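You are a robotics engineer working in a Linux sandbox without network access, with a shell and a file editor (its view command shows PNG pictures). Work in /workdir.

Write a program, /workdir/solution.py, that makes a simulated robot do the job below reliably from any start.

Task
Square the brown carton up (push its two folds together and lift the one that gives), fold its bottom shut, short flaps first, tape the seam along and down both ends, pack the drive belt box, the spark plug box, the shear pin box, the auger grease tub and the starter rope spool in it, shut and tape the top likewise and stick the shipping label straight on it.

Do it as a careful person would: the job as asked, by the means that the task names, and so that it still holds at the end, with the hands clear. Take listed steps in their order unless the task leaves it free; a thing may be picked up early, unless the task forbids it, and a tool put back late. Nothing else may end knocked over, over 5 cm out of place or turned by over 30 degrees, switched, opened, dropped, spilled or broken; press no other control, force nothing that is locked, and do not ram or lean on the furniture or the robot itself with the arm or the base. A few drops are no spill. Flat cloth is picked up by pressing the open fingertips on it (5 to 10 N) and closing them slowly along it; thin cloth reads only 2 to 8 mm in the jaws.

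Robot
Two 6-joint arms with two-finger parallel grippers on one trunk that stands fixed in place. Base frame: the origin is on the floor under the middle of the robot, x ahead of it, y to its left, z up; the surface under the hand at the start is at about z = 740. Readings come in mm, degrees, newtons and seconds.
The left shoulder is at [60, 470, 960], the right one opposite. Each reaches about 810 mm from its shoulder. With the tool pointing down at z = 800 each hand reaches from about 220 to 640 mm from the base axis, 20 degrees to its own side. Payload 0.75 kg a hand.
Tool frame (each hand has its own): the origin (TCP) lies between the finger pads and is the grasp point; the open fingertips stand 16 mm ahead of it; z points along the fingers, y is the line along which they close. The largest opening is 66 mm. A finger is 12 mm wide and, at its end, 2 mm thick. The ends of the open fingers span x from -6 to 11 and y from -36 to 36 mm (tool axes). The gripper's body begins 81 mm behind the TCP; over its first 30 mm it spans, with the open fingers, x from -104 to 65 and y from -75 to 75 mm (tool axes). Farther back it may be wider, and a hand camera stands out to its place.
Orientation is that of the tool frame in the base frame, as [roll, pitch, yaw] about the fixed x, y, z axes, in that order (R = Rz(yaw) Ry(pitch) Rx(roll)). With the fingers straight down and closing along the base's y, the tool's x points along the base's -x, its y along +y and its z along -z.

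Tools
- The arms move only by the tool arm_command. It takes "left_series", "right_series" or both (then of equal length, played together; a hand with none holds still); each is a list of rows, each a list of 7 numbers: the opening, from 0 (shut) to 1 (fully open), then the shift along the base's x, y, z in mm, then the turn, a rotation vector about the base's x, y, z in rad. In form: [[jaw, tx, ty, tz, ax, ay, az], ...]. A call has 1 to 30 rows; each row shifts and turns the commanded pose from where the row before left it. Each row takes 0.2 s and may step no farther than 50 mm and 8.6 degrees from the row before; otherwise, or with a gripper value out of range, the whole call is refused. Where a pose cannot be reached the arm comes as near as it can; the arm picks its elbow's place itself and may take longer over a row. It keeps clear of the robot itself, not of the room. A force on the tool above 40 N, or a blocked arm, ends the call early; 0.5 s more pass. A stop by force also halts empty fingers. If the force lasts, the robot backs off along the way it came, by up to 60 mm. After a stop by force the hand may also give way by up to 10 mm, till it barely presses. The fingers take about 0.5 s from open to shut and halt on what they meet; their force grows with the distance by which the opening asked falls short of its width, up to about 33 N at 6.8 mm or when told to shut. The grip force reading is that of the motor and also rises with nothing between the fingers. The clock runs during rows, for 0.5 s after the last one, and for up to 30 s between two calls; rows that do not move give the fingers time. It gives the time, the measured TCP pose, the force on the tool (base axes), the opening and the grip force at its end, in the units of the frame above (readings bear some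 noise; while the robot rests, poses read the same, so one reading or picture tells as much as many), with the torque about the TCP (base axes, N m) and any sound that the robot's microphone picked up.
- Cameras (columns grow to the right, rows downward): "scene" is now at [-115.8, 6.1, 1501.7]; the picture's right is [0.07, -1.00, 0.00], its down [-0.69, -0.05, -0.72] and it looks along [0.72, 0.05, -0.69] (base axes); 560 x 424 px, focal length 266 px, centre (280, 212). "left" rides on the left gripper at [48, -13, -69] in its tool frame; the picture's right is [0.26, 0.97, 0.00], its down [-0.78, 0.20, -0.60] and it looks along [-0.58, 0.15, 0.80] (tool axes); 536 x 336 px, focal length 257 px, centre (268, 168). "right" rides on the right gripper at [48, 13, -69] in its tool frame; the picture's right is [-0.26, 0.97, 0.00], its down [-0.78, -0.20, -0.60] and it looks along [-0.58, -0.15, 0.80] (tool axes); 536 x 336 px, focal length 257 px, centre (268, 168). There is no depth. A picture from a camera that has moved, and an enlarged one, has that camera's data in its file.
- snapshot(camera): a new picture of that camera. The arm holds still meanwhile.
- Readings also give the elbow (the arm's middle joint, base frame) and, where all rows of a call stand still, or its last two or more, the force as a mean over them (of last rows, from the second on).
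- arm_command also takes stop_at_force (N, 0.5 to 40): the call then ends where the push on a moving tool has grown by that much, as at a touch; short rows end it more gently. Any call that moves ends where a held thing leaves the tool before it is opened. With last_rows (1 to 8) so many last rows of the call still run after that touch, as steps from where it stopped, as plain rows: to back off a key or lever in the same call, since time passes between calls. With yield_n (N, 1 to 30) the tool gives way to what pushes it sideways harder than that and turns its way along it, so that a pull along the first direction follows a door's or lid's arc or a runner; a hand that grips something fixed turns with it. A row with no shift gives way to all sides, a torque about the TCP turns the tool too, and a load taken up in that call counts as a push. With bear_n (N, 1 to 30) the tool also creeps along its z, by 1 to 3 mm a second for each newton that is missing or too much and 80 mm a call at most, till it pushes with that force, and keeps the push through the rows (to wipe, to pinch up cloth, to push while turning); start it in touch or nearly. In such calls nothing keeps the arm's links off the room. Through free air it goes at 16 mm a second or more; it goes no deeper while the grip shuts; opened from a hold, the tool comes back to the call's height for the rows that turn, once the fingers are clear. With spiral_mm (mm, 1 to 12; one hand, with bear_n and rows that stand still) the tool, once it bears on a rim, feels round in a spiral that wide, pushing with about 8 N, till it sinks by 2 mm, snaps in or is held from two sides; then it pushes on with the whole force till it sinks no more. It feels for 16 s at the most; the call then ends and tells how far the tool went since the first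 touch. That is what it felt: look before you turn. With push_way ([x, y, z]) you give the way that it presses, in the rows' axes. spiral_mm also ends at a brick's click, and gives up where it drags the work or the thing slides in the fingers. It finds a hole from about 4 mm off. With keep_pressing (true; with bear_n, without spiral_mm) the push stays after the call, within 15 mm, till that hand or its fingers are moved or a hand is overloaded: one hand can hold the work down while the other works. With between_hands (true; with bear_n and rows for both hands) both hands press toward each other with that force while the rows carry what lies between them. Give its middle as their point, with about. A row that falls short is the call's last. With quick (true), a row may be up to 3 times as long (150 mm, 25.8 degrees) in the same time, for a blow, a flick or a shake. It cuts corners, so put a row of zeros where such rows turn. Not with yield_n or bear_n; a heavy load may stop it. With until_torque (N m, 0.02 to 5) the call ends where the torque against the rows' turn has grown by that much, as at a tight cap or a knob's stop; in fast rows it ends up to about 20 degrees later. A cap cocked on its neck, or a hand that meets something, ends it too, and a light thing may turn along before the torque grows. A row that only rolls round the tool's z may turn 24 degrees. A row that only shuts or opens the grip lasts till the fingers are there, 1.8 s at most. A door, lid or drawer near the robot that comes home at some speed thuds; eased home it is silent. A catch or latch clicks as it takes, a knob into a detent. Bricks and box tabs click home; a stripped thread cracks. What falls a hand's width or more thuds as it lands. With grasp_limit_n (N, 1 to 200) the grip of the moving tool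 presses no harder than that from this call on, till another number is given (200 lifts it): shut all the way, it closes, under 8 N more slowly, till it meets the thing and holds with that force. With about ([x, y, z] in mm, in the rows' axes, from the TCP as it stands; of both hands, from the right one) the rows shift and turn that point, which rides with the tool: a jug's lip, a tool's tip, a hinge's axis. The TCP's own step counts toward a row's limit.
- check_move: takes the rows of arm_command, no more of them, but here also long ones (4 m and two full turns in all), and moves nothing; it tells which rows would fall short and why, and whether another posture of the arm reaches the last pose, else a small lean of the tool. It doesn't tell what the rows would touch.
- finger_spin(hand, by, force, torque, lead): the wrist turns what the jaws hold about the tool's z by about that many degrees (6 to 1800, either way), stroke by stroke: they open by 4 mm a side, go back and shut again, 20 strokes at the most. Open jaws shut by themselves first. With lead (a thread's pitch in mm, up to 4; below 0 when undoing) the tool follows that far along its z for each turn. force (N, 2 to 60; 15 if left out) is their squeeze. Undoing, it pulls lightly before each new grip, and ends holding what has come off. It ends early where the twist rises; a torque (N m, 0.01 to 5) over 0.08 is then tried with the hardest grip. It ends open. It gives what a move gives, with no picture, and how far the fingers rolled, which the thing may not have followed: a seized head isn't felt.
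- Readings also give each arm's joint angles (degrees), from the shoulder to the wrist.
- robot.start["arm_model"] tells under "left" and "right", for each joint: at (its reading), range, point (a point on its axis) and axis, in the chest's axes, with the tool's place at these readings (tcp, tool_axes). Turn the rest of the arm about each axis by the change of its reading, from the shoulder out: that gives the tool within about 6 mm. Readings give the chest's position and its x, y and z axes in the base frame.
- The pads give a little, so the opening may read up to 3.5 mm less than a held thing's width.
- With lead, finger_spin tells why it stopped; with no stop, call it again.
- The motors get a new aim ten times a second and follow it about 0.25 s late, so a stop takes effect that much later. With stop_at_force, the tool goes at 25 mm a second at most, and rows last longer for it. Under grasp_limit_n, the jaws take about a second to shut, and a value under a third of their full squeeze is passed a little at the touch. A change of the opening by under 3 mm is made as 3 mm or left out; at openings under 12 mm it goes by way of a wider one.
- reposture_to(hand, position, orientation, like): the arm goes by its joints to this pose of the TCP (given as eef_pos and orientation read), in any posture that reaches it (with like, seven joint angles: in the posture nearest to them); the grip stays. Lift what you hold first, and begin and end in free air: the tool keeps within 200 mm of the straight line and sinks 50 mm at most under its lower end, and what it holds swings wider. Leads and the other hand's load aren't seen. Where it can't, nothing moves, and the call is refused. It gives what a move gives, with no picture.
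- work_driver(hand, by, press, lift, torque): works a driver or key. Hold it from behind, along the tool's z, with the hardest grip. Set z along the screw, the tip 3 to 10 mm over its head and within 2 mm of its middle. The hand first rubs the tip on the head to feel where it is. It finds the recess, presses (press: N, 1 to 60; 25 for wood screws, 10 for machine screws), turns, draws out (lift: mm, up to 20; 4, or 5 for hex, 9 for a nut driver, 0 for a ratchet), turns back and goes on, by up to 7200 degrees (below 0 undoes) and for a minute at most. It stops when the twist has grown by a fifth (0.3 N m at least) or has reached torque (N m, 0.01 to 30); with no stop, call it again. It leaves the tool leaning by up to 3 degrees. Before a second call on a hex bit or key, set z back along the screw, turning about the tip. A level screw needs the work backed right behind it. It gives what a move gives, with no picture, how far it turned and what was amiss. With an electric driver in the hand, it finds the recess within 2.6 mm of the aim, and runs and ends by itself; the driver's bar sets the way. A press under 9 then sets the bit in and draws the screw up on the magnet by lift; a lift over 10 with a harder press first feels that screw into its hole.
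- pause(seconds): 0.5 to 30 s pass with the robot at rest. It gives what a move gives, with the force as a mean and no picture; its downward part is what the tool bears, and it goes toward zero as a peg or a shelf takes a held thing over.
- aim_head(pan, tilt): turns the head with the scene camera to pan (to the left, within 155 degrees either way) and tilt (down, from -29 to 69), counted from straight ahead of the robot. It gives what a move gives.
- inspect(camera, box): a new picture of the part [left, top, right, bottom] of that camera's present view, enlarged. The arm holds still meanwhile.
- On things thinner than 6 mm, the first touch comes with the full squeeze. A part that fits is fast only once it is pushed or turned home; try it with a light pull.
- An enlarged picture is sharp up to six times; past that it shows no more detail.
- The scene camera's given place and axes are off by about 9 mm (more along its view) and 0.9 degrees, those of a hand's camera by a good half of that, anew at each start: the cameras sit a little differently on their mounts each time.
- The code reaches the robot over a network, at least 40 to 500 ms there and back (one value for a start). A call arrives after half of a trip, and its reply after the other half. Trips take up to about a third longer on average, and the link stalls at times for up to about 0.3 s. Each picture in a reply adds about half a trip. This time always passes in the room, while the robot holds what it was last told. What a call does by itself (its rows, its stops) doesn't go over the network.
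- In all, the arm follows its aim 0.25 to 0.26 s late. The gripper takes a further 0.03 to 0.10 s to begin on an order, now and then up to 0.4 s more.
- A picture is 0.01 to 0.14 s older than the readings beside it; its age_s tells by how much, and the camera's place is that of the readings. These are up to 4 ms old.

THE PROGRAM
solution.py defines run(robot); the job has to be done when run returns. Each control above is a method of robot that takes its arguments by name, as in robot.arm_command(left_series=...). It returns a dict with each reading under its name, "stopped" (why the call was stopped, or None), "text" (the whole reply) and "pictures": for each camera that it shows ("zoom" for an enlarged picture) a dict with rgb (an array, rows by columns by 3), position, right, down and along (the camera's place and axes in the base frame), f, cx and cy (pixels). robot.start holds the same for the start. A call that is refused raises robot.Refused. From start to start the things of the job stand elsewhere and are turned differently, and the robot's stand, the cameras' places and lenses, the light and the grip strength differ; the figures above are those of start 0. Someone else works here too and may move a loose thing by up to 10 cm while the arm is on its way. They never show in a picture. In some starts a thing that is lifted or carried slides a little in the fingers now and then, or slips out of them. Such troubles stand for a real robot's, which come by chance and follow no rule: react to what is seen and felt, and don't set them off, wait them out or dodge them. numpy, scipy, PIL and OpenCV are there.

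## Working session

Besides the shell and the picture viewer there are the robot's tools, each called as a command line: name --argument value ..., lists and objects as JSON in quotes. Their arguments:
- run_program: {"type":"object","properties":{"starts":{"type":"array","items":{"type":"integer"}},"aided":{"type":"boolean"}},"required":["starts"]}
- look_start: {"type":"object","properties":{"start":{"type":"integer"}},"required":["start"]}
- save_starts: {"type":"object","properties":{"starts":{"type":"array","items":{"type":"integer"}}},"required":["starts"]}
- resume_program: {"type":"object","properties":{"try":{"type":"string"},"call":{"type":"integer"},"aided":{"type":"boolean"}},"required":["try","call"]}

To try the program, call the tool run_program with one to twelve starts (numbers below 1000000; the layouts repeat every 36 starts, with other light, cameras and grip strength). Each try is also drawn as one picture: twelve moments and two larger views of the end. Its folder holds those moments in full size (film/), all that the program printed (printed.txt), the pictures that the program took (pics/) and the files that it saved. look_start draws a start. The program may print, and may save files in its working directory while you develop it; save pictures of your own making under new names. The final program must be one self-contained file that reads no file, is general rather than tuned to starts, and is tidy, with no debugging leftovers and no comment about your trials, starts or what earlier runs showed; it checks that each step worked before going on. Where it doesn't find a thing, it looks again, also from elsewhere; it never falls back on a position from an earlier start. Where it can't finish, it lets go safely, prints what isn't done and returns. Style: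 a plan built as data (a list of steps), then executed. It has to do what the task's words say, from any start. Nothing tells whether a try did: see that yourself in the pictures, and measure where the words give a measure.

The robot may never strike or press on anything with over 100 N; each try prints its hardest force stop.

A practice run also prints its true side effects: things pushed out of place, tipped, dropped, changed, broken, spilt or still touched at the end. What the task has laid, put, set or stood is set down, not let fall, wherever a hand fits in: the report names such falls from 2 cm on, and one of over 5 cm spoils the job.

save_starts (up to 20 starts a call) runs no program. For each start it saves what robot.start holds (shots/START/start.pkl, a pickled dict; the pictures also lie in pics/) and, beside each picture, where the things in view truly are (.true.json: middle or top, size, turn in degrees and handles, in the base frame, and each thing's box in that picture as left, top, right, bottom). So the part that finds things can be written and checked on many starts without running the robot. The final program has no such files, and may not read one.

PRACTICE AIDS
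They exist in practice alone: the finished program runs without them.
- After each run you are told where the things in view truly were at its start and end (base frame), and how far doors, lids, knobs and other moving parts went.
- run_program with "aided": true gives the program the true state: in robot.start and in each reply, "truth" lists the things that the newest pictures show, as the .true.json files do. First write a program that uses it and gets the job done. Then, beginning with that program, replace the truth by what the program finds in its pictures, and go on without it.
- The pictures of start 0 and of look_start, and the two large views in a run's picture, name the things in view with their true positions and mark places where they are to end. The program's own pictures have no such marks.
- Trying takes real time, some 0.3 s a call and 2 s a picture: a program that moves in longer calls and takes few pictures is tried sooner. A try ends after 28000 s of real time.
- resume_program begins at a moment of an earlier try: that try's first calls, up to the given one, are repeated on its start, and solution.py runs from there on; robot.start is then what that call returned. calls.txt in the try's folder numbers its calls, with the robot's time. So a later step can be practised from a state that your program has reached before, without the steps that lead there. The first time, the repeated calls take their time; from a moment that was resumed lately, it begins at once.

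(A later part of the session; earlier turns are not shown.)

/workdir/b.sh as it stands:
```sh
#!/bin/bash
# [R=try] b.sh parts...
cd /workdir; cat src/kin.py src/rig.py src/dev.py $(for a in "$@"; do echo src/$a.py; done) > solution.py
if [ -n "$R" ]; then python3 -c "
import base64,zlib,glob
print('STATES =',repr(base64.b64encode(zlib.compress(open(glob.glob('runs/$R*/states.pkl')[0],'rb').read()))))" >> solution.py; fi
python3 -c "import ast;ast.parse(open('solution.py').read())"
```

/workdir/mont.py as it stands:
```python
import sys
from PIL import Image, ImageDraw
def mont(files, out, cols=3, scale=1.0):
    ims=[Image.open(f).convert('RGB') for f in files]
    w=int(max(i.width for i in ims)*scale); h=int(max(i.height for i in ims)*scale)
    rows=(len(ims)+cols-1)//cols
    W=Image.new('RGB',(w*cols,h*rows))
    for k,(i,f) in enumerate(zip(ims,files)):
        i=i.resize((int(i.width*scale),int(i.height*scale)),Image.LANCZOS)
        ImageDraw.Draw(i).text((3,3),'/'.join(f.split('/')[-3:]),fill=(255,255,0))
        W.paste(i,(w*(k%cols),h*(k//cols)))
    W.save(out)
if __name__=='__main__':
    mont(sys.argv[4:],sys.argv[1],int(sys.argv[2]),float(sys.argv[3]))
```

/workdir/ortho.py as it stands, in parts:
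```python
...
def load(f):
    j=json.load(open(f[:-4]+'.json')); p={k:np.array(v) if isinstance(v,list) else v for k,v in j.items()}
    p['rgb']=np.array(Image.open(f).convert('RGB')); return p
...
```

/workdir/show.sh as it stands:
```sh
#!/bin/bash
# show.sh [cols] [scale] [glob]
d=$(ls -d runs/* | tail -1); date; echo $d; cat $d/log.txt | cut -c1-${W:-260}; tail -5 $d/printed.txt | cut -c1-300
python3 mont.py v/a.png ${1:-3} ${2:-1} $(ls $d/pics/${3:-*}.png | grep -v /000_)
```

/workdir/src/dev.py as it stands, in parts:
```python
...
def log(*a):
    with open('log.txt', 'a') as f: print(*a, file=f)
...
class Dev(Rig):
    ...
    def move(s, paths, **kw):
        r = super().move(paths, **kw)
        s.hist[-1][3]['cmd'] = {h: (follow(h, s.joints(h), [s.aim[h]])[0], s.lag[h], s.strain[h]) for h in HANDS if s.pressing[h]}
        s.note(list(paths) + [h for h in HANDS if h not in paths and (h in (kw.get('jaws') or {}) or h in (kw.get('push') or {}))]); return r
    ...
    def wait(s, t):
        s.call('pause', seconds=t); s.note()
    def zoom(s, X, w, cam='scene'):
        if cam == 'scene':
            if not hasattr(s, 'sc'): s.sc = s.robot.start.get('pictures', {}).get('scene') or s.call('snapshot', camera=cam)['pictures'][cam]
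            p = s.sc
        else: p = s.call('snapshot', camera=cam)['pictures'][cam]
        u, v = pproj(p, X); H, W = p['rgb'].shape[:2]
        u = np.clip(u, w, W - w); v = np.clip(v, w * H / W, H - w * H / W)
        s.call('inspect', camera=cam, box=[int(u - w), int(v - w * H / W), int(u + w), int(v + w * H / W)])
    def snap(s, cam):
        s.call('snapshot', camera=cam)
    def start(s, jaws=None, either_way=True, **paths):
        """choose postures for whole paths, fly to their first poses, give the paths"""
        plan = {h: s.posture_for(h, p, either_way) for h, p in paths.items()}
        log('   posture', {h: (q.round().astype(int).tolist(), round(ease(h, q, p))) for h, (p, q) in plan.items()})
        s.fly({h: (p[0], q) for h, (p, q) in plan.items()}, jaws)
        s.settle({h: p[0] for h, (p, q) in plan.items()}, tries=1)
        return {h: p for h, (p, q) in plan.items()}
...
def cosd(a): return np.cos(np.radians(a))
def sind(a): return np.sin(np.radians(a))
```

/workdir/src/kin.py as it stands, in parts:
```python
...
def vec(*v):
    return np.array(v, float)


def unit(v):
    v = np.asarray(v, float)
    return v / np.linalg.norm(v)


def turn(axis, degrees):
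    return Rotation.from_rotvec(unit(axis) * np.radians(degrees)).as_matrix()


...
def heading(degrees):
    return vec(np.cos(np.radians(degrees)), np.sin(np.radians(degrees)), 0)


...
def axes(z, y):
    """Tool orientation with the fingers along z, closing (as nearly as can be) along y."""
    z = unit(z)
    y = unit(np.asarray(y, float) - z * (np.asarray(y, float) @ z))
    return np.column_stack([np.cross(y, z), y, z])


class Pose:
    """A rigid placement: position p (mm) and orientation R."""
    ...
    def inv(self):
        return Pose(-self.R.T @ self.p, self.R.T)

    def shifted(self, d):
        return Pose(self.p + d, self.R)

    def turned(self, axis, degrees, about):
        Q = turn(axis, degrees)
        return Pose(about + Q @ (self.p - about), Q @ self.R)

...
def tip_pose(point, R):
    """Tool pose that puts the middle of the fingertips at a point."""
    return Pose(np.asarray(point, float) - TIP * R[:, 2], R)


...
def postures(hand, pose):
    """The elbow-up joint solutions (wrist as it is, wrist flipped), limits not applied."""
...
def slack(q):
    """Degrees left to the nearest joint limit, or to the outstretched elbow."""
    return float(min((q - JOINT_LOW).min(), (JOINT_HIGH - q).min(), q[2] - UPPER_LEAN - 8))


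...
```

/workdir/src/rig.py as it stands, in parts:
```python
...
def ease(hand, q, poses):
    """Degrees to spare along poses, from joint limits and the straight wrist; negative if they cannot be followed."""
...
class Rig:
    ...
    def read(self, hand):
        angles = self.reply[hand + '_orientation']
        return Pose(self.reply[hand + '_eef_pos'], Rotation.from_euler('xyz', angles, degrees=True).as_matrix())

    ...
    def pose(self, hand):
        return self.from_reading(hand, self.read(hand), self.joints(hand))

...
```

```bash
cd /workdir && cat runs/049_start22/log.txt | cut -c1-230; ls runs/049_start22 runs/049_start22/pics; cat runs/049_start22/printed.txt | tail -30
```

```text
state of 184.0
#0 t185 start || BBF=86 FBF=90 LBF=90 RBF=90 RW=89 car 375 5 866 y143 t90 gun 510 -191 1085 y-157 t88
#1 t186 start || BBF=86 FBF=90 LBF=90 RBF=90 RW=89 car 375 5 866 y143 t90 gun 510 -191 1085 y-156 t88
rim [328.4 -55.8 916.5] 143.13010235415598
#2 t188 beside |r 473 -157 1059 e -3 -2 1 F 7 4 -3 w22 || BBF=86 FBF=90 LBF=90 RBF=90 RW=89 car 375 5 866 y143 t90 gun 483 -174 999 y168 t90
    roller [-142.4    2.1  -58.4] phi 1 tilt 0 droop 51 [-201.    31.8   -7.5] [ 32.   8.  89.  17.  48. -29.]
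#3 t190 touch |r 456 -141 1059 e -3 3 1 F 7 2 -2 w22 || BBF=86 FBF=90 LBF=90 RBF=90 RW=89 car 375 5 866 y143 t90 gun 467 -160 999 y-50 t90
    roller [-126.7    1.7  -60.3] phi -2 tilt 0 droop 51 [-201.7   31.6   -8.7] [ 36.   7.  90.  14.  46. -25.]
#4 t192 up |r 455 -139 1119 e -3 5 1 F 0 -2 -5 w22 || BBF=86 FBF=90 LBF=90 RBF=90 RW=89 car 375 5 866 y143 t90 gun 467 -158 1060 y-37 t90
    roller [-126.7   -1.1    0.3] phi -2 tilt -0 droop 51 [-201.1   32.    -8.5] [ 36.   6.  79.  12.  56. -22.]
#5 t194 corner |r 451 -136 1134 e -4 5 2 F -4 -2 -8 w22 || BBF=86 FBF=90 LBF=90 RBF=90 RW=89 car 375 5 866 y143 t90 gun 461 -155 1075 y-35 t90
    roller [-116.9    0.1   16.4] phi -1 tilt -0 droop 51 [-201.2   32.5   -9.2] [ 37.   6.  76.  11.  59. -20.]
#6 t196 corner2 |r 444 -131 1136 e 1 1 5 F 6 3 1 w22 || BBF=87 FBF=90 LBF=90 RBF=90 RW=89 car 375 5 866 y143 t90 gun 455 -150 1077 y-30 t90
    roller [-112.3   -1.    17.3] phi -2 tilt -0 droop 51 [-201.5   32.1   -8.9] [ 38.   6.  77.   9.  58. -18.]
#7 t197 along -80 |r 407 -104 1135 e -1 2 2 F 4 3 6 w22 || BBF=90 FBF=90 LBF=90 RBF=90 RW=89 car 375 5 866 y143 t90 gun 421 -127 1077 y-39 t90 heard: rip
    roller [-81.2   3.5  14.6] phi -6 tilt 1 droop 50 [-202.    31.9   -8.9] [47.  3. 80. -1. 56. -9.]
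#9 t199 along -50 |r 382 -88 1135 e -2 1 2 F 3 3 5 w22 || BBF=90 FBF=90 LBF=90 RBF=90 RW=89 car 375 5 866 y143 t90 gun 397 -110 1077 y-43 t89 heard: rip
    roller [-52.9   3.1  14.3] phi -6 tilt 0 droop 50 [-202.4   31.9   -8.9] [52.  3. 81. -5. 57. -3.]
#11 t201 along -15 |r 353 -66 1136 e -4 1 2 F -1 -3 -1 w22 || BBF=90 FBF=90 LBF=90 RBF=90 RW=89 car 375 5 866 y143 t90 gun 367 -90 1077 y-45 t89 heard: rip
    roller [-16.6   7.2  14.4] phi -6 tilt 1 droop 50 [-202.6   31.5   -9.1] [57.  3. 81. -9. 58.  3.]
#13 t204 left away |l 256 -1 991 e -1 2 10 F 3 -6 0 w66 || BBF=90 FBF=90 LBF=90 RBF=90 RW=89 car 375 6 866 y143 t90 gun 367 -90 1077 y-46 t89
#14 t205 left away |l 326 93 994 e -2 -1 3 F 2 -6 1 w0 || BBF=90 FBF=90 LBF=90 RBF=90 RW=89 car 375 6 866 y143 t90 gun 366 -89 1077 y-46 t89
   posture {'left': ([35, 44, 51, 50, 88, 85], 24)}
#15 t210 left away |l 418 32 972 e 0 2 -5 F -8 5 0 w0 || BBF=90 FBF=90 LBF=90 LW=89 RBF=90 RW=89 car 375 6 866 y143 t90 gun 366 -89 1077 y-46 t89
#16 t211 left away |l 418 29 975 e 1 -1 -2 F 7 -6 0 w0
#17 t214 left hold |l 380 -12 918 e -5 2 -13 F 5 -3 12 w0
#21 t217 along 20 |r 308 -30 1136 e -1 1 2 F -1 -5 3 w22 || BBF=90 FBF=90 LBF=90 LW=89 RBF=90 RW=89 car 375 6 866 y143 t90 gun 329 -59 1080 y-40 t89 heard: rip
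    roller [10.6  4.6 13.8] phi -15 tilt 1 droop 50 [-204.2   31.6   -9.5] [ 69.   6.  78. -24.  61.  14.]
#22 t219 along 50 |r 260 5 1131 e -2 1 1 F 0 -5 1 w22 || BBF=90 FBF=90 LBF=90 LW=89 RBF=90 RW=89 car 375 6 866 y143 t90 gun 288 -30 1080 y-40 t88 heard: rip, rip
    roller [37.   8.3 13.7] phi -24 tilt 1 droop 49 [-206.1   31.7   -9.9] [ 79.  11.  73. -36.  69.  22.]
#23 t221 along 80 |r 202 48 1115 e -3 2 -2 F 1 -7 -1 w22 || BBF=90 FBF=90 LBF=90 LW=89 RBF=90 RW=89 car 375 6 866 y143 t90 gun 239 7 1074 y-39 t87 heard: rip
    roller [64.7  8.  14.1] phi -37 tilt 1 droop 49 [-207.    32.   -10.3] [ 90.  23.  62. -48.  80.  24.]
#24 t224 along 108 |r 154 84 1096 e -4 2 -5 F 2 -8 -2 w22 || BBF=90 FBF=90 LBF=90 LW=89 RBF=90 RW=89 car 375 6 866 y143 t90 gun 197 39 1064 y-39 t87 heard: rip
    roller [92.8  6.8 14.2] phi -47 tilt 1 droop 50 [-208.3   32.5   -9.8] [ 98.  36.  47. -56.  90.  22.]
#25 t226 edge |r 129 100 1087 e -6 1 4 F 1 -9 -5 w22 || BBF=90 FBF=90 LBF=90 LW=89 RBF=90 RW=89 car 375 6 866 y143 t90 gun 173 55 1054 y-38 t88
    roller [123.2   5.7   3.3] phi -46 tilt 0 droop 49 [-209.1   32.1   -9.5] [100.  42.  39. -58.  93.  21.]
#26 t230 down |r 130 101 1010 e 0 -1 -5 F -3 6 -1 w22 || BBF=90 FBF=90 LBF=90 LW=89 RBF=90 RW=89 car 375 6 866 y143 t90 gun 173 54 977 y-40 t88
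    roller [124.2   9.7 -74.4] phi -46 tilt 2 droop 49 [-209.9   30.2   -9.9] [100.  44.  51. -60.  88.  32.]
#28 t232 cut -35 |r 156 80 1038 e -6 1 -2 F -5 10 0 w22 || BBF=90 FBF=90 LBF=90 LW=89 RBF=90 RW=89 car 380 2 866 y145 t90 gun 192 39 993 y-40 t88
    roller [131.7   9.8 -69.7] phi -33 tilt 1 droop 49 [-208.2   29.9   -9.4] [ 96.  31.  63. -52.  78.  37.]
#29 t234 cut -25 |r 179 61 1057 e -9 2 5 F -7 11 1 w22 || BBF=90 FBF=90 LBF=90 LW=89 RBF=90 RW=89 car 382 0 866 y145 t90 gun 209 27 1004 y-39 t89
    roller [139.6   5.7 -62.6] phi -22 tilt 0 droop 49 [-207.3   29.    -9.6] [ 92.  22.  72. -45.  70.  39.]
#30 t236 cut -15 |r 207 40 1072 e -9 2 13 F -6 9 4 w23 || BBF=90 FBF=90 LBF=90 LW=89 RBF=90 RW=89 car 382 0 866 y145 t90 gun 226 14 1012 y-39 t90
    roller [152.5   4.7 -52. ] phi -9 tilt -0 droop 49 [-205.    28.6   -9.1] [ 85.  14.  79. -37.  61.  38.]
#32 t238 off |r 189 56 1057 e -3 -1 4 F -1 -7 -6 w22 || BBF=90 FBF=90 LBF=90 LW=89 RBF=90 RW=89 car 382 0 866 y145 t90 gun 211 26 1000 y-44 t88
    roller [161.    7.6 -65.6] phi -13 tilt 1 droop 49 [-205.5   28.7   -9.1] [ 88.  19.  75. -38.  64.  39.]
#34 t241 off |r 184 64 1147 e 0 2 -2 F 0 -9 -9 w22 || BBF=90 FBF=90 LBF=90 LW=89 RBF=90 RW=89 car 382 0 866 y145 t90 gun 204 34 1089 y-46 t88
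    roller [172.6   6.6  23.5] phi -12 tilt 2 droop 49 [-205.8   29.5  -10.1] [ 88.  22.  52. -33.  80.  27.]
#36 t242 off |l 377 -13 974 e -2 0 -4 F 0 0 -2 w0 || BBF=90 FBF=90 LBF=90 LW=89 RBF=90 RW=89 car 382 0 866 y145 t90 gun 204 35 1089 y-46 t88
runs/049_start22:
calls.txt
film
film.png
hist.pkl
log.txt
pics
printed.txt
solution.py
states.pkl

runs/049_start22/pics:
150_left.json
150_left.png
159_left.json
159_left.png
161_left.json
161_left.png
163_left.json
163_left.png
170_scene.json
170_scene.png
171_zoom.json
171_zoom.png
172_left.json
172_left.png
180_zoom.json
180_zoom.png
184_zoom.json
184_zoom.png
186_zoom.json
186_zoom.png
189_zoom.json
189_zoom.png
Traceback (most recent call last):
  File "solution.py", line 606, in run
    tape(b, W)
    ~~~~^^^^^^
  File "solution.py", line 600, in tape
    b.start(left=[Pose(W @ vec(-170, -80, 60), axes(-Z + 0.8 * W.R[:, 1], m))]); b.snap('left')
    ~~~~~~~^^^^^^^^^^^^^^^^^^^^^^^^^^^^^^^^^^^^^^^^^^^^^^^^^^^^^^^^^^^^^^^^^^^^
  File "solution.py", line 392, in start
    plan = {h: s.posture_for(h, p, either_way) for h, p in paths.items()}
               ~~~~~~~~~~~~~^^^^^^^^^^^^^^^^^^
  File "solution.py", line 305, in posture_for
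    raise Stuck(f'the {hand} hand has no posture for {np.round(poses[0].p)}')
<run_path>.Stuck: the left hand has no posture for [512. -94. 976.]
```

```bash
cd /workdir && python3 -c "
import pickle
H=pickle.load(open('runs/049_start22/hist.pkl','rb'))
names={}
for n,name,tag,r in H:
    for t in r.get('truth',[]): names[t['name']]=t
for k,v in names.items(): print(v)
print(H[7][3]['text'])
"; tail -8 runs/051_start22/calls.txt | cut -c1-200; cat runs/051_start22/log.txt | cut -c1-200 | tail -12
```

```text
{'name': 'brown carton', 'centre': [382.0, 0.0, 866.0], 'size': [220.0, 101.0, 4.0], 'yaw': 145.0, 'tilt': 90, 'foot_top_z': [816.0, 917.0]}
{'name': 'drive belt box', 'centre': [562.0, 139.0, 753.0], 'size': [115.0, 48.0, 26.0], 'yaw': -174.0, 'tilt': 0, 'foot_top_z': [740.0, 766.0]}
{'name': 'brown carton inside', 'top': [338.0, -63.0, 911.0], 'size': [208.0, 138.0], 'yaw': 145.0}
{'name': 'spark plug box', 'centre': [374.0, 417.0, 752.0], 'size': [86.0, 26.0, 24.0], 'yaw': 113.0, 'tilt': 0, 'foot_top_z': [740.0, 764.0]}
{'name': 'shear pin box', 'centre': [587.0, 270.0, 754.0], 'size': [64.0, 42.0, 28.0], 'yaw': -155.0, 'tilt': 0, 'foot_top_z': [740.0, 768.0]}
{'name': 'auger grease tub', 'centre': [540.0, 34.0, 758.0], 'size': [49.0, 49.0, 36.0], 'yaw': -16.0, 'tilt': 0, 'foot_top_z': [740.0, 776.0]}
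{'name': 'starter rope spool', 'centre': [289.0, 379.0, 755.0], 'size': [48.0, 48.0, 30.0], 'yaw': -103.0, 'tilt': 0, 'foot_top_z': [740.0, 770.0]}
{'name': 'shipping label', 'centre': [515.0, -275.0, 815.0], 'size': [76.0, 114.0, 0.0], 'yaw': -90.0, 'tilt': 0, 'foot_top_z': [814.0, 816.0]}
{'name': 'brown carton right bottom flap', 'centre': [276.0, -21.0, 913.0], 'handles': [[315.0, -19.0, 913.0]], 'moves': 'turns', 'axis': [0.58, 0.81, 0.0], 'pivot': [245.0, 1.0, 913.0], 'now': 90.0, 'shut_open': [90.0, 0.0]}
{'name': 'brown carton front bottom flap', 'centre': [360.0, -31.0, 917.0], 'handles': [[372.0, -76.0, 917.0]], 'moves': 'turns', 'axis': [0.82, -0.57, 0.0], 'pivot': [382.0, 0.0, 917.0], 'now': 90.3, 'shut_open': [90.0, 0.0]}
{'name': 'brown carton back bottom flap', 'centre': [314.0, -94.0, 917.0], 'handles': [[302.0, -49.0, 917.0]], 'moves': 'turns', 'axis': [-0.82, 0.57, 0.0], 'pivot': [293.0, -125.0, 917.0], 'now': 90.0, 'shut_open': [90.0, 0.0]}
{'name': 'red tape gun', 'centre': [204.0, 35.0, 1089.0], 'size': [307.0, 125.0, 58.0], 'yaw': -46.0, 'tilt': 88, 'foot_top_z': [925.0, 1253.0], 'handles': [[176.0, 58.0, 1176.0]]}
{'name': 'brown carton right wall', 'centre': [245.0, 1.0, 866.0], 'moves': 'turns', 'axis': [0.0, 0.0, 1.0], 'pivot': [290.0, 61.0, 866.0], 'now': 89.4, 'shut_open': [90.0, 0.0]}
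{'name': 'brown carton back wall', 'centre': [293.0, -125.0, 866.0], 'moves': 'turns', 'axis': [0.0, 0.0, 1.0], 'pivot': [203.0, -61.0, 866.0], 'now': 90.6, 'shut_open': [90.0, 0.0]}
{'name': 'brown carton left bottom flap', 'centre': [398.0, -105.0, 913.0], 'handles': [[359.0, -107.0, 913.0]], 'moves': 'turns', 'axis': [-0.58, -0.81, 0.0], 'pivot': [429.0, -127.0, 913.0], 'now': 90.0, 'shut_open': [90.0, 0.0]}
{'name': 'brown carton right top flap', 'centre': [239.0, 11.0, 781.0], 'handles': [[239.0, 11.0, 752.0]], 'moves': 'turns', 'axis': [-0.6, -0.8, 0.0], 'pivot': [239.0, 11.0, 820.0], 'now': -0.0, 'shut_open': [90.0, 0.0]}
{'name': 'brown carton front top flap', 'centre': [375.0, 5.0, 778.0], 'handles': [[374.0, 4.0, 748.0]], 'moves': 'turns', 'axis': [-0.8, 0.6, 0.0], 'pivot': [375.0, 5.0, 816.0], 'now': 1.7, 'shut_open': [90.0, 0.0]}
{'name': 'brown carton left wall', 'centre': [429.0, -127.0, 866.0], 'moves': 'turns', 'axis': [0.0, 0.0, 1.0], 'pivot': [384.0, -187.0, 866.0], 'now': 89.4, 'shut_open': [90.0, 0.0]}
taken
156 246.6 s arm_command
157 249.0 s arm_command
158 249.2 s inspect
159 250.4 s arm_command
160 254.2 s reposture_to
161 255.0 s arm_command
162 255.8 s arm_command
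163 255.9 s snapshot
    roller [183.5  -0.1 -54.7] phi -21 tilt 1 droop 49 [-207.3   28.4   -9.4] [ 95.  30.  57. -44.  77.  36.]
#12 t242 away 170.2 0 |r 180 70 1128 e 1 1 1 F 0 1 -6 w22 || BBF=90 FBF=90 LBF=90 LW=89 RBF=90 RW=89 car 376 6 866 y143 t90 gun 202 42 1069 y-36 t90
    roller [180.4  -2.7   3.8] phi -12 tilt -0 droop 49 [-206.3   29.    -9.5] [ 89.  21.  58. -35.  74.  32.]
#13 t244 away 165.2 50 |r 200 55 1180 e 1 1 2 F 1 1 -8 w22 || BBF=90 FBF=90 LBF=90 LW=89 RBF=90 RW=89 car 376 6 866 y143 t90 gun 216 30 1118 y-37 t90
    roller [174.1  -0.8  55. ] phi -7 tilt -0 droop 49 [-206.6   29.8  -10.3] [ 85.  20.  49. -28.  79.  25.]
#14 t247 away 85.2 100 |r 263 7 1230 e 1 0 1 F 0 1 -6 w22 || BBF=90 FBF=90 LBF=90 LW=89 RBF=90 RW=89 car 376 5 866 y143 t90 gun 280 -17 1168 y-31 t90 heard: snap
    roller [ 94.4  -4.2 105. ] phi -7 tilt -1 droop 50 [-205.8   30.4   -9.9] [ 75.  16.  45. -22.  82.  14.]
#15 t249 away 85.2 100 |r 220 -154 1240 e -1 -4 11 F 1 5 0 w22 || BBF=90 FBF=90 LBF=90 LW=89 RBF=90 RW=89 car 376 5 866 y143 t90 gun 236 -176 1179 y-25 t91
#17 t250 left look |l 408 -11 997 e 0 0 -1 F -9 6 -2 w0 || BBF=90 FBF=90 LBF=90 LW=89 RBF=90 RW=89 car 375 5 866 y143 t90 gun 236 -177 1178 y-25 t91
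   posture {'left': ([43, 59, 45, -99, -36, -2], 11)}
#19 t255 left look |l 524 -108 928 e 4 2 -2 F -2 2 -2 w0 || BBF=90 FBF=90 LBF=90 LW=89 car 375 5 866 y143 t90 gun 236 -178 1178 y-26 t91
#20 t256 left look |l 521 -111 929 e 1 -1 -1 F 8 -5 -1 w0
```

```bash
cd /workdir && ls runs/051_start22/film; python3 -c "
from PIL import Image
im=Image.open('runs/051_start22/film.png'); print(im.size)"
```

```text
00_184s.png
01_195s.png
02_195s.png
03_211s.png
04_224s.png
05_224s.png
06_236s.png
07_236s.png
08_238s.png
09_250s.png
10_250s.png
11_256s.png
(1280, 1000)
```

View /workdir/runs/051_start22/film.png

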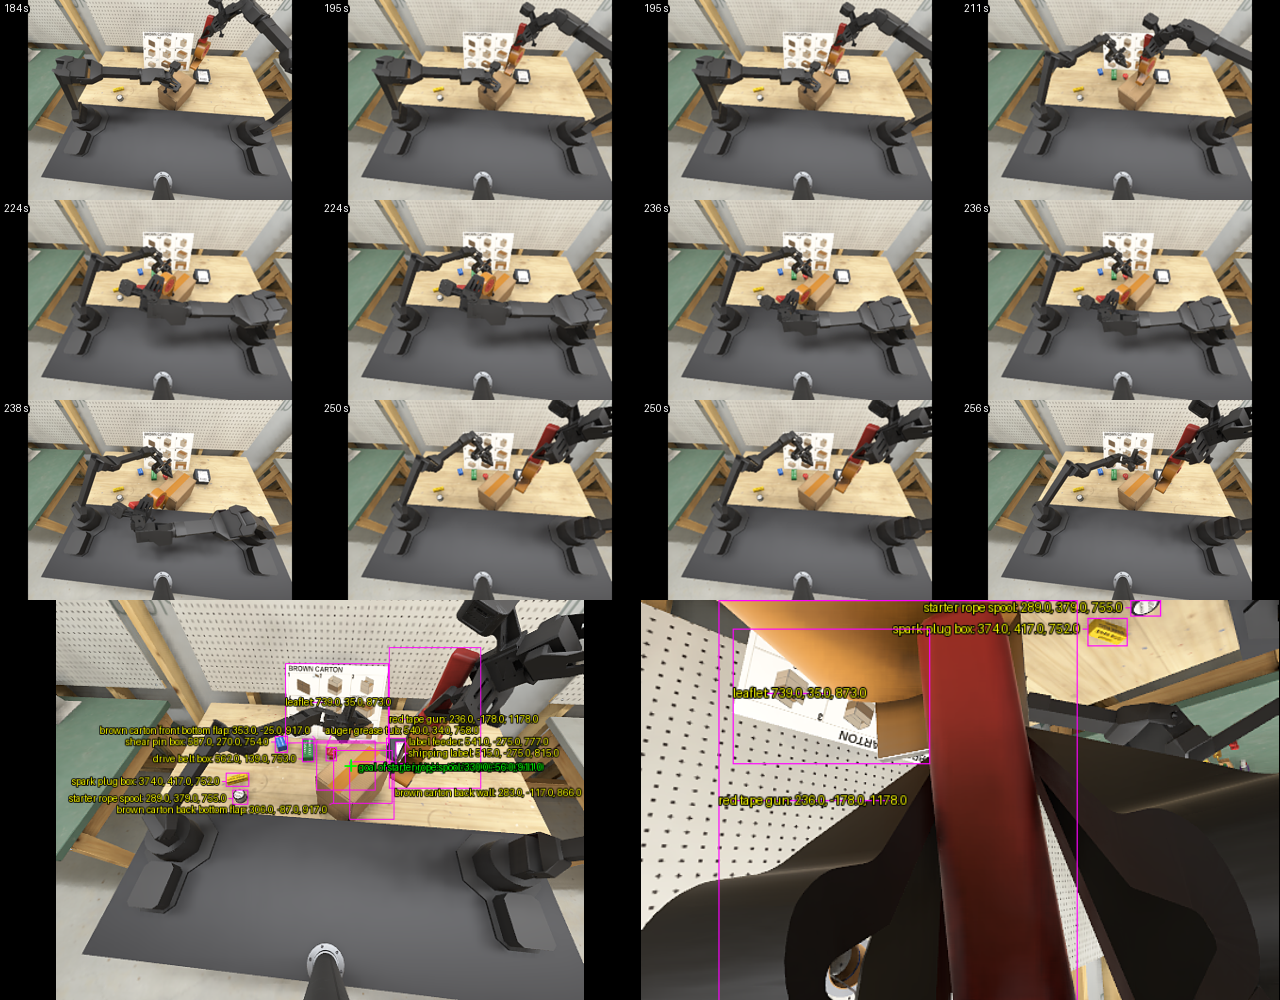

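```bash
cd /workdir && cat > src/e20.py <<'EOF'
def run(robot):
    b = Dev(robot); b.wait(0.5)
    b.tag = 'look'
    b.move({'left': b.pose('left').shifted(15 * X)}, jaws={'left': 66}, rest=2); b.snap('left')
    for p, az in (([545, -130, 925], -85), ([560, -150, 925], -85)):
        try:
            b.move({'left': Pose(p, axes(heading(az) - 0.25 * Z, Z))}); b.snap('left')
        except Stuck as e: log(e)
EOF
R=051 ./b.sh e11 e15 e17 e18 e20
```

```text
(no output)
```

resume_program --try "051_start22" --call 163 --aided true

```text
start 22: the program ran to its end; ended at 259 s after 3 calls; force stops 0; side effects: spares gun is still touched; picture: runs/054_start22/film.png
truly, at the start (base frame, mm): drive belt box middle [562.0, 139.0, 753.0], turned -174.0 degrees; brown carton inside top [325.0, 70.0, 818.0], turned -90.0 degrees; spark plug box middle [374.0, 417.0, 752.0], turned 113.0 degrees; shear pin box middle [587.0, 270.0, 754.0], turned -155.0 degrees; auger grease tub middle [540.0, 34.0, 758.0], turned -16.0 degrees; starter rope spool middle [289.0, 379.0, 755.0], turned -103.0 degrees; shipping label middle [515.0, -275.0, 815.0], turned -90.0 degrees; brown carton back bottom flap middle [281.0, -80.0, 751.0], turned to 0.0 degrees (shut 90.0, open 0.0); brown carton back wall middle [370.0, -80.0, 751.0], turned to 178.0 degrees (shut 90.0, open 0.0); brown carton front bottom flap middle [281.0, 70.0, 742.0], turned to 0.0 degrees (shut 90.0, open 0.0); brown carton left bottom flap middle [285.0, 105.0, 748.0], turned to 0.0 degrees (shut 90.0, open 0.0); brown carton back top flap middle [459.0, -80.0, 751.0], turned to 0.0 degrees (shut 90.0, open 0.0); brown carton left wall middle [370.0, 105.0, 748.0], turned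 to 2.0 degrees (shut 90.0, open 0.0); brown carton front top flap middle [459.0, 70.0, 742.0], turned to 0.0 degrees (shut 90.0, open 0.0); brown carton left top flap middle [455.0, 105.0, 748.0], turned to 0.0 degrees (shut 90.0, open 0.0); label feeder middle [541.0, -275.0, 777.0], turned -90.0 degrees
truly, at the end (base frame, mm): drive belt box middle [562.0, 139.0, 753.0], turned -174.0 degrees; brown carton inside top [330.0, -56.0, 911.0], turned 143.0 degrees; spark plug box middle [374.0, 417.0, 752.0], turned 113.0 degrees; shear pin box middle [587.0, 270.0, 754.0], turned -155.0 degrees; auger grease tub middle [540.0, 34.0, 758.0], turned -16.0 degrees; starter rope spool middle [289.0, 379.0, 755.0], turned -103.0 degrees; shipping label middle [515.0, -275.0, 815.0], turned -90.0 degrees; red tape gun middle [236.0, -178.0, 1178.0], turned -26.0 degrees; brown carton left wall middle [419.0, -123.0, 866.0], turned to 89.4 degrees (shut 90.0, open 0.0); brown carton left bottom flap middle [389.0, -100.0, 913.0], turned to 90.0 degrees (shut 90.0, open 0.0); brown carton left top flap middle [419.0, -123.0, 782.0], turned to -0.0 degrees (shut 90.0, open 0.0); brown carton front bottom flap middle [353.0, -25.0, 917.0], turned to 90.3 degrees (shut 90.0, open 0.0); label feeder middle [541.0, -275.0, 777.0], turned -90.0 degrees; brown carton back bottom flap middle [306.0, -87.0, 917.0], turned to 89.9 degrees (shut 90.0, open 0.0); leaflet middle [739.0, 35.0, 873.0], turned -90.0 degrees; brown carton back wall middle [283.0, -117.0, 866.0], turned to 90.6 degrees (shut 90.0, open 0.0)
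truly, parts that move: brown carton back bottom flap turns from 90 (shut) to 0 (open) degrees: 0 at the start, 0 to 90.1 on the way, 89.9 at the end; brown carton back wall turns from 90 (shut) to 0 (open) degrees: 178 at the start, 90.6 to 178 on the way, 90.6 at the end; brown carton front bottom flap turns from 90 (shut) to 0 (open) degrees: 0 at the start, 0 to 90.3 on the way, 90.3 at the end; brown carton left bottom flap turns from 90 (shut) to 0 (open) degrees: 0 at the start, 0 to 90 on the way, 90 at the end; brown carton back top flap turns from 90 (shut) to 0 (open) degrees: 0 at the start, 0 to 0 on the way, 0 at the end; brown carton left wall turns from 90 (shut) to 0 (open) degrees: 2 at the start, 2 to 89.4 on the way, 89.4 at the end; brown carton front top flap turns from 90 (shut) to 0 (open) degrees: 0 at the start, 0 to 0 on the way, 0 at the end; brown carton left top flap turns from 90 (shut) to 0 (open) degrees: 0 at the start, 0 to 0 on the way, -0 at the end
```

```bash
cd /workdir && ./show.sh 2 1.3
```

```text
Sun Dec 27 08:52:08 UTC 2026
runs/054_start22
state of 255.8
#0 t256 start || BBF=90 FBF=90 LW=89 RBF=90 car 375 5 866 y143 t90 gun 236 -178 1178 y-26 t91
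#1 t257 start
#2 t259 look |l 534 -110 932 e 0 1 5 F -8 6 1 w66
the left hand cannot reach [ 545. -130.  925.]
the left hand cannot reach [ 547. -130.  929.]
```

View /workdir/v/a.png

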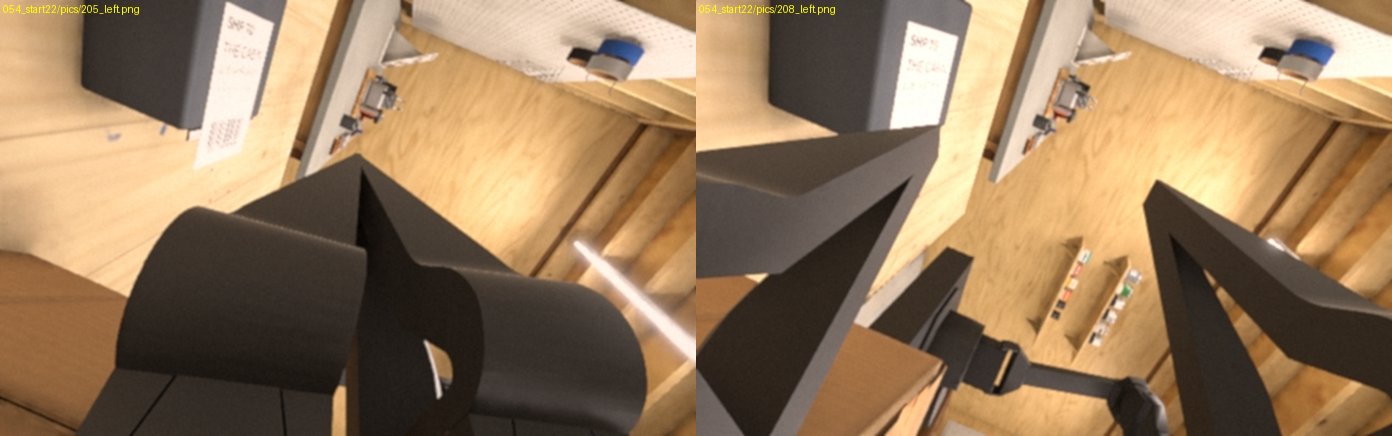

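```bash
cd /workdir && cat >> src/dev.py <<'EOF'
CAMS = {'left': Pose([48, -13, -69], np.column_stack([unit([0.26, 0.97, 0]), unit([-0.78, 0.20, -0.60]), unit([-0.58, 0.15, 0.80])])),
        'right': Pose([48, 13, -69], np.column_stack([unit([-0.26, 0.97, 0]), unit([-0.78, -0.20, -0.60]), unit([-0.58, -0.15, 0.80])]))}
def view_poses(hand, target, normal, ok=lambda P: True, n=6000, dist=(150, 260), floor=850):
    rng = np.random.default_rng(0); out = []
    c = CAMS[hand]; ray = unit(c.R @ vec(0, -0.35, 1))
    for _ in range(n):
        d = unit(normal + 0.7 * rng.normal(size=3)); r = rng.uniform(*dist)
        if d @ normal < 0.35: continue
        R = Rotation.align_vectors([-d], [ray])[0].as_matrix(); R = turn(d, rng.uniform(0, 360)) @ R
        P = Pose(target + r * d - R @ c.p, R)
        pts = P @ np.array([[0, 33, 16], [0, -33, 16], [-104, 75, -95], [-104, -75, -95], [65, 75, -95], [65, -75, -95], [0, 0, -200]], float)
        if pts[:, 2].min() < floor or not ok(pts): continue
        s = max([min(slack(q), abs(q[4]) - 10) for q in postures(hand, P)], default=-1)
        if s > 6: out.append((d @ normal, P))
    return [P for _, P in sorted(out, key=lambda t: -t[0])]
EOF
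cat > src/e20.py <<'EOF'
def run(robot):
    b = Dev(robot); b.wait(0.5)
    b.tag = 'look'
    W = Pose([328, -56, 916], turn(Z, 143)); m = W.R[:, 0]
    V = view_poses('left', W @ vec(-113, 0, -20), -m, ok=lambda p: all(((W.inv() @ q)[0] < -150 or q[2] > 950 or abs((W.inv() @ q)[1]) > 110) for q in p), floor=830)
    log(len(V), V[0].p, V[0].R)
    b.move({'left': b.pose('left').shifted(80 * Z - 30 * X + 30 * Y)})
    b.start(jaws={'left': 66}, either_way=False, left=[V[0].shifted(70 * Z), V[0]]); b.move({'left': V[0]})
    b.snap('left')
EOF
R=051 ./b.sh e11 e15 e17 e18 e20; python3 mock.py 22 2>&1 | tail; cat log.txt | tail -5
```

```text
Traceback (most recent call last):
  File "/workdir/mock.py", line 58, in <module>
    try: g['run'](r)
         ~~~~~~~~^^^
  File "/workdir/solution.py", line 627, in run
    log(len(V), V[0].p, V[0].R)
                ~^^^
IndexError: list index out of range

time 0 tags 0cat: log.txt: No such file or directory
```

```bash
cd /workdir && cat > src/e20.py <<'EOF'
def run(robot):
    b = Dev(robot); b.wait(0.5)
    b.tag = 'look'
    W = Pose([328, -56, 916], turn(Z, 143)); m = W.R[:, 0]
    b.move({'right': b.pose('right').shifted(-120 * Y + 20 * X)})
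    b.move({'left': b.pose('left').shifted(80 * Z - 30 * X + 60 * Y)})
    R = axes(heading(-75) * sind(62) - Z * cosd(62), X)
    piv = W @ vec(40, 0, 0)
    pts = [Pose(W @ vec(-90, -80, -45)).turned(Z, -a, piv).p for a in range(0, 81, 16)]
    P = b.start(jaws={'left': 0}, left=[tip_pose(W @ vec(-90, -120, 40), R), tip_pose(W @ vec(-90, -100, -45), R)] + [tip_pose(p, R) for p in pts])['left']
    b.move({'left': P[1:]}, step=15)
    b.move({'left': P[-1].shifted(40 * X + 40 * Y + 60 * Z)})
    b.move({'left': P[0].shifted(100 * Y + 60 * Z)})
    b.zoom(vec(280, -130, 880), 50)
EOF
R=051 ./b.sh e11 e15 e17 e18 e20; python3 mock.py 22 2>&1 | tail -4
```

```text
    raise Stuck(f'the {hand} hand has no posture for {np.round(poses[0].p)}')
<run_path>.Stuck: the left hand has no posture for [468.  -1. 964.]

time 4 tags 1
```

resume_program --try "051_start22" --call 163 --aided true

```text
start 22: the program crashed; ended at 261 s after 3 calls; force stops 0; side effects: spares gun is still touched; picture: runs/055_start22/film.png
truly, at the start (base frame, mm): drive belt box middle [562.0, 139.0, 753.0], turned -174.0 degrees; brown carton inside top [325.0, 70.0, 818.0], turned -90.0 degrees; spark plug box middle [374.0, 417.0, 752.0], turned 113.0 degrees; shear pin box middle [587.0, 270.0, 754.0], turned -155.0 degrees; auger grease tub middle [540.0, 34.0, 758.0], turned -16.0 degrees; starter rope spool middle [289.0, 379.0, 755.0], turned -103.0 degrees; shipping label middle [515.0, -275.0, 815.0], turned -90.0 degrees; brown carton back bottom flap middle [281.0, -80.0, 751.0], turned to 0.0 degrees (shut 90.0, open 0.0); brown carton back wall middle [370.0, -80.0, 751.0], turned to 178.0 degrees (shut 90.0, open 0.0); brown carton front bottom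 flap middle [281.0, 70.0, 742.0], turned to 0.0 degrees (shut 90.0, open 0.0); brown carton left bottom flap middle [285.0, 105.0, 748.0], turned to 0.0 degrees (shut 90.0, open 0.0); brown carton back top flap middle [459.0, -80.0, 751.0], turned to 0.0 degrees (shut 90.0, open 0.0); brown carton left wall middle [370.0, 105.0, 748.0], turned to 2.0 degrees (shut 90.0, open 0.0); brown carton front top flap middle [459.0, 70.0, 742.0], turned to 0.0 degrees (shut 90.0, open 0.0); brown carton left top flap middle [455.0, 105.0, 748.0], turned to 0.0 degrees (shut 90.0, open 0.0); label feeder middle [541.0, -275.0, 777.0], turned -90.0 degrees
truly, at the end (base frame, mm): brown carton middle [375.0, 5.0, 866.0], turned 143.0 degrees; drive belt box middle [562.0, 139.0, 753.0], turned -174.0 degrees; brown carton inside top [330.0, -56.0, 911.0], turned 143.0 degrees; spark plug box middle [374.0, 417.0, 752.0], turned 113.0 degrees; shear pin box middle [587.0, 270.0, 754.0], turned -155.0 degrees; auger grease tub middle [540.0, 34.0, 758.0], turned -16.0 degrees; starter rope spool middle [289.0, 379.0, 755.0], turned -103.0 degrees; shipping label middle [515.0, -275.0, 815.0], turned -90.0 degrees; red tape gun middle [254.0, -296.0, 1182.0], turned -17.0 degrees; brown carton front bottom flap middle [353.0, -25.0, 917.0], turned to 90.3 degrees (shut 90.0, open 0.0); brown carton left wall middle [419.0, -123.0, 866.0], turned to 89.4 degrees (shut 90.0, open 0.0); brown carton back bottom flap middle [306.0, -87.0, 917.0], turned to 89.9 degrees (shut 90.0, open 0.0); brown carton right bottom flap middle [270.0, -12.0, 913.0], turned to 90.0 degrees (shut 90.0, open 0.0); brown carton left top flap middle [419.0, -123.0, 782.0], turned to -0.0 degrees (shut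 90.0, open 0.0); brown carton back wall middle [283.0, -117.0, 866.0], turned to 90.6 degrees (shut 90.0, open 0.0); leaflet middle [739.0, 35.0, 873.0], turned -90.0 degrees
truly, parts that move: brown carton back bottom flap turns from 90 (shut) to 0 (open) degrees: 0 at the start, 0 to 89.9 on the way, 89.9 at the end; brown carton back wall turns from 90 (shut) to 0 (open) degrees: 178 at the start, 90.6 to 178 on the way, 90.6 at the end; brown carton front bottom flap turns from 90 (shut) to 0 (open) degrees: 0 at the start, 0 to 90.3 on the way, 90.3 at the end; brown carton left bottom flap turns from 90 (shut) to 0 (open) degrees: 0 at the start, 0 to 0 on the way, 0 at the end; brown carton back top flap turns from 90 (shut) to 0 (open) degrees: 0 at the start, 0 to 0 on the way, 0 at the end; brown carton left wall turns from 90 (shut) to 0 (open) degrees: 2 at the start, 2 to 89.4 on the way, 89.4 at the end; brown carton front top flap turns from 90 (shut) to 0 (open) degrees: 0 at the start, 0 to 0 on the way, 0 at the end; brown carton left top flap turns from 90 (shut) to 0 (open) degrees: 0 at the start, 0 to 0 on the way, -0 at the end
Traceback (most recent call last):
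  File "solution.py", line 631, in run
    P = b.start(jaws={'left': 0}, left=[tip_pose(W @ vec(-90, -120, 40), R), tip_pose(W @ vec(-90, -100, -45), R)] + [tip_pose(p, R) for p in pts])['left']
        ~~~~~~~^^^^^^^^^^^^^^^^^^^^^^^^^^^^^^^^^^^^^^^^^^^^^^^^^^^^^^^^^^^^^^^^^^^^^^^^^^^^^^^^^^^^^^^^^^^^^^^^^^^^^^^^^^^^^^^^^^^^^^^^^^^^^^^^^^^^
  File "solution.py", line 392, in start
    plan = {h: s.posture_for(h, p, either_way) for h, p in paths.items()}
               ~~~~~~~~~~~~~^^^^^^^^^^^^^^^^^^
  File "solution.py", line 305, in posture_for
    raise Stuck(f'the {hand} hand has no posture for {np.round(poses[0].p)}')
<run_path>.Stuck: the left hand has no posture for [468.  -1. 964.]
```

```bash
cd /workdir && ./show.sh 2 1.3 '*zoom'
```

```text
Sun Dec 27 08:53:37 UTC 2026
runs/055_start22
state of 255.8
#0 t256 start || BBF=90 FBF=90 LW=89 car 375 5 866 y143 t90 gun 236 -178 1178 y-26 t91
#1 t257 start
#2 t259 look |r 239 -276 1242 e 0 -1 3 F 2 2 -1 w22 || BBF=90 FBF=90 LW=89 car 375 5 866 y143 t90 gun 255 -296 1182 y-16 t92
#3 t261 look |l 492 -52 1009 e 3 -1 1 F 6 -5 -1 w0 || BBF=90 FBF=90 LW=89 RBF=90 car 375 5 866 y143 t90 gun 254 -296 1182 y-17 t92
    plan = {h: s.posture_for(h, p, either_way) for h, p in paths.items()}
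               ~~~~~~~~~~~~~^^^^^^^^^^^^^^^^^^
  File "solution.py", line 305, in posture_for
    raise Stuck(f'the {hand} hand has no posture for {np.round(poses[0].p)}')
<run_path>.Stuck: the left hand has no posture for [468.  -1. 964.]ls: cannot access 'runs/055_start22/pics/*zoom.png': No such file or directory
Traceback (most recent call last):
  File "/workdir/mont.py", line 14, in <module>
    mont(sys.argv[4:],sys.argv[1],int(sys.argv[2]),float(sys.argv[3]))
    ~~~~^^^^^^^^^^^^^^^^^^^^^^^^^^^^^^^^^^^^^^^^^^^^^^^^^^^^^^^^^^^^^^
  File "/workdir/mont.py", line 5, in mont
    w=int(max(i.width for i in ims)*scale); h=int(max(i.height for i in ims)*scale)
          ~~~^^^^^^^^^^^^^^^^^^^^^^
ValueError: max() iterable argument is empty
```

View /workdir/v/a.png

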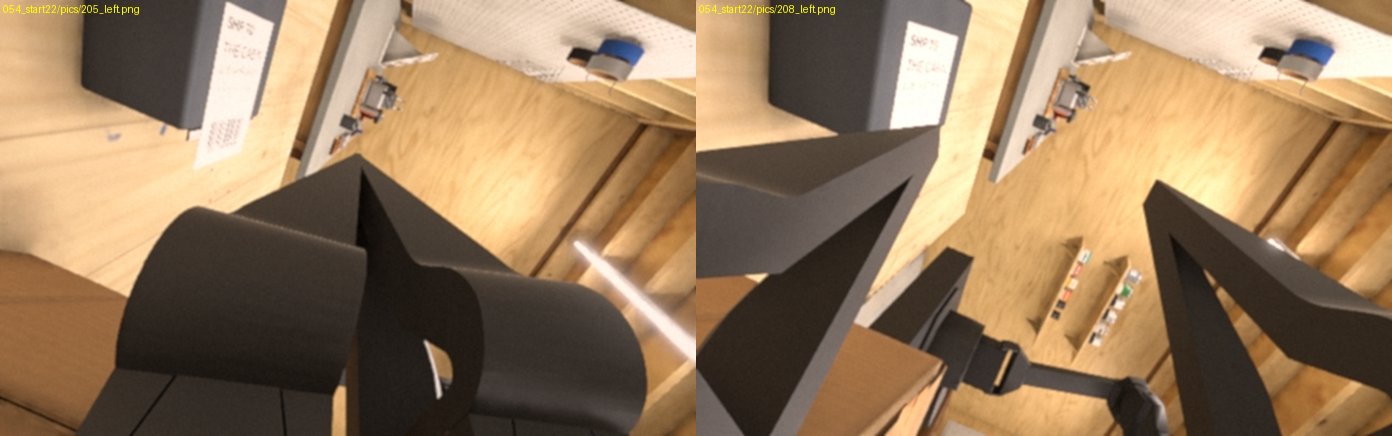

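```bash
cd /workdir && cat > /tmp/t.py <<'EOF'
exec(open('src/kin.py').read()); exec(open('src/rig.py').read())
W = Pose([328, -56, 916], turn(Z, 143)); piv = W @ vec(40, 0, 0)
pts = [Pose(W @ vec(-90, -80, -45)).turned(Z, -a, piv).p for a in range(0, 81, 16)]
for lean in (40,45,50,55,62):
  for az in (-60,-75,-90,-105):
    R = axes(heading(az) * sind(lean) - Z * np.cos(np.radians(lean)), X) if False else axes(heading(az) * np.sin(np.radians(lean)) - Z * np.cos(np.radians(lean)), X)
    P=[tip_pose(W @ vec(-90, -120, 40), R), tip_pose(W @ vec(-90, -100, -45), R)] + [tip_pose(p, R) for p in pts]
    print(lean,az,[round(ease('left',q,P)) for q in postures('left',P[0])],[round(ease('left',q,P[:-1])) for q in postures('left',P[0])])
EOF
python3 /tmp/t.py
```

```text
40 -60 [17, -17] [17, -12]
40 -75 [17, 3] [17, 6]
40 -90 [11, 11] [11, 11]
40 -105 [-180, -180] [-180, -180]
45 -60 [11, -22] [11, -16]
45 -75 [20, 6] [20, 11]
45 -90 [15, 15] [15, 15]
45 -105 [-2, -2] [-2, -2]
50 -60 [3, -32] [3, -22]
50 -75 [11, 11] [14, 14]
50 -90 [17, 17] [17, 17]
50 -105 [6, 6] [6, 6]
55 -60 [-2, -52] [-2, -37]
55 -75 [3, 3] [7, 7]
55 -90 [18, 18] [18, 18]
55 -105 [8, 8] [8, 8]
62 -60 [-91, -4] [-90, -4]
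62 -75 [0, 0] [3, 3]
62 -90 [17, 17] [18, 18]
62 -105 [9, 9] [9, 9]
```

```bash
cd /workdir && sed -i 's/heading(-75) \* sind(62) - Z \* cosd(62)/heading(-88) * sind(55) - Z * cosd(55)/' src/e20.py && R=051 ./b.sh e11 e15 e17 e18 e20; python3 mock.py 22 2>&1 | tail -2
```

```text
look {'mutual': 14}
time 19 tags 1
```

resume_program --try "051_start22" --call 163 --aided true

```text
start 22: the program ran to its end; ended at 277 s after 10 calls; force stops 0; side effects: spares gun is still touched; picture: runs/056_start22/film.png
truly, at the start (base frame, mm): drive belt box middle [562.0, 139.0, 753.0], turned -174.0 degrees; brown carton inside top [325.0, 70.0, 818.0], turned -90.0 degrees; spark plug box middle [374.0, 417.0, 752.0], turned 113.0 degrees; shear pin box middle [587.0, 270.0, 754.0], turned -155.0 degrees; auger grease tub middle [540.0, 34.0, 758.0], turned -16.0 degrees; starter rope spool middle [289.0, 379.0, 755.0], turned -103.0 degrees; shipping label middle [515.0, -275.0, 815.0], turned -90.0 degrees; brown carton back bottom flap middle [281.0, -80.0, 751.0], turned to 0.0 degrees (shut 90.0, open 0.0); brown carton back wall middle [370.0, -80.0, 751.0], turned to 178.0 degrees (shut 90.0, open 0.0); brown carton front bottom flap middle [281.0, 70.0, 742.0], turned to 0.0 degrees (shut 90.0, open 0.0); brown carton left bottom flap middle [285.0, 105.0, 748.0], turned to 0.0 degrees (shut 90.0, open 0.0); brown carton back top flap middle [459.0, -80.0, 751.0], turned to 0.0 degrees (shut 90.0, open 0.0); brown carton left wall middle [370.0, 105.0, 748.0], turned to 2.0 degrees (shut 90.0, open 0.0); brown carton front top flap middle [459.0, 70.0, 742.0], turned to 0.0 degrees (shut 90.0, open 0.0); brown carton left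 top flap middle [455.0, 105.0, 748.0], turned to 0.0 degrees (shut 90.0, open 0.0); label feeder middle [541.0, -275.0, 777.0], turned -90.0 degrees
truly, at the end (base frame, mm): brown carton middle [366.0, -86.0, 866.0], turned 114.0 degrees; drive belt box middle [562.0, 139.0, 753.0], turned -174.0 degrees; brown carton inside top [296.0, -117.0, 911.0], turned 114.0 degrees; spark plug box middle [374.0, 417.0, 752.0], turned 113.0 degrees; shear pin box middle [587.0, 270.0, 754.0], turned -155.0 degrees; auger grease tub middle [540.0, 34.0, 758.0], turned -16.0 degrees; starter rope spool middle [289.0, 379.0, 755.0], turned -103.0 degrees; shipping label middle [515.0, -275.0, 815.0], turned -90.0 degrees; red tape gun middle [254.0, -298.0, 1181.0], turned -18.0 degrees; brown carton front bottom flap middle [331.0, -101.0, 917.0], turned to 90.3 degrees (shut 90.0, open 0.0); brown carton right bottom flap middle [266.0, -49.0, 913.0], turned to 89.9 degrees (shut 90.0, open 0.0); brown carton right wall middle [250.0, -14.0, 866.0], turned to 89.6 degrees (shut 90.0, open 0.0); brown carton back bottom flap middle [260.0, -132.0, 917.0], turned to 89.8 degrees (shut 90.0, open 0.0); brown carton left bottom flap middle [326.0, -184.0, 913.0], turned to 89.9 degrees (shut 90.0, open 0.0); brown carton right top flap middle [251.0, -14.0, 782.0], turned to -0.0 degrees (shut 90.0, open 0.0); leaflet middle [739.0, 35.0, 873.0], turned -90.0 degrees
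truly, parts that move: brown carton back bottom flap turns from 90 (shut) to 0 (open) degrees: 0 at the start, 0 to 89.9 on the way, 89.8 at the end; brown carton back wall turns from 90 (shut) to 0 (open) degrees: 178 at the start, 90.4 to 178 on the way, 90.4 at the end; brown carton front bottom flap turns from 90 (shut) to 0 (open) degrees: 0 at the start, 0 to 90.3 on the way, 90.3 at the end; brown carton left bottom flap turns from 90 (shut) to 0 (open) degrees: 0 at the start, 0 to 89.9 on the way, 89.9 at the end; brown carton back top flap turns from 90 (shut) to 0 (open) degrees: 0 at the start, 0 to 0 on the way, 0 at the end; brown carton left wall turns from 90 (shut) to 0 (open) degrees: 2 at the start, 2 to 89.6 on the way, 89.6 at the end; brown carton front top flap turns from 90 (shut) to 0 (open) degrees: 0 at the start, 0 to 0 on the way, 0 at the end; brown carton left top flap turns from 90 (shut) to 0 (open) degrees: 0 at the start, 0 to 0 on the way, -0 at the end
```

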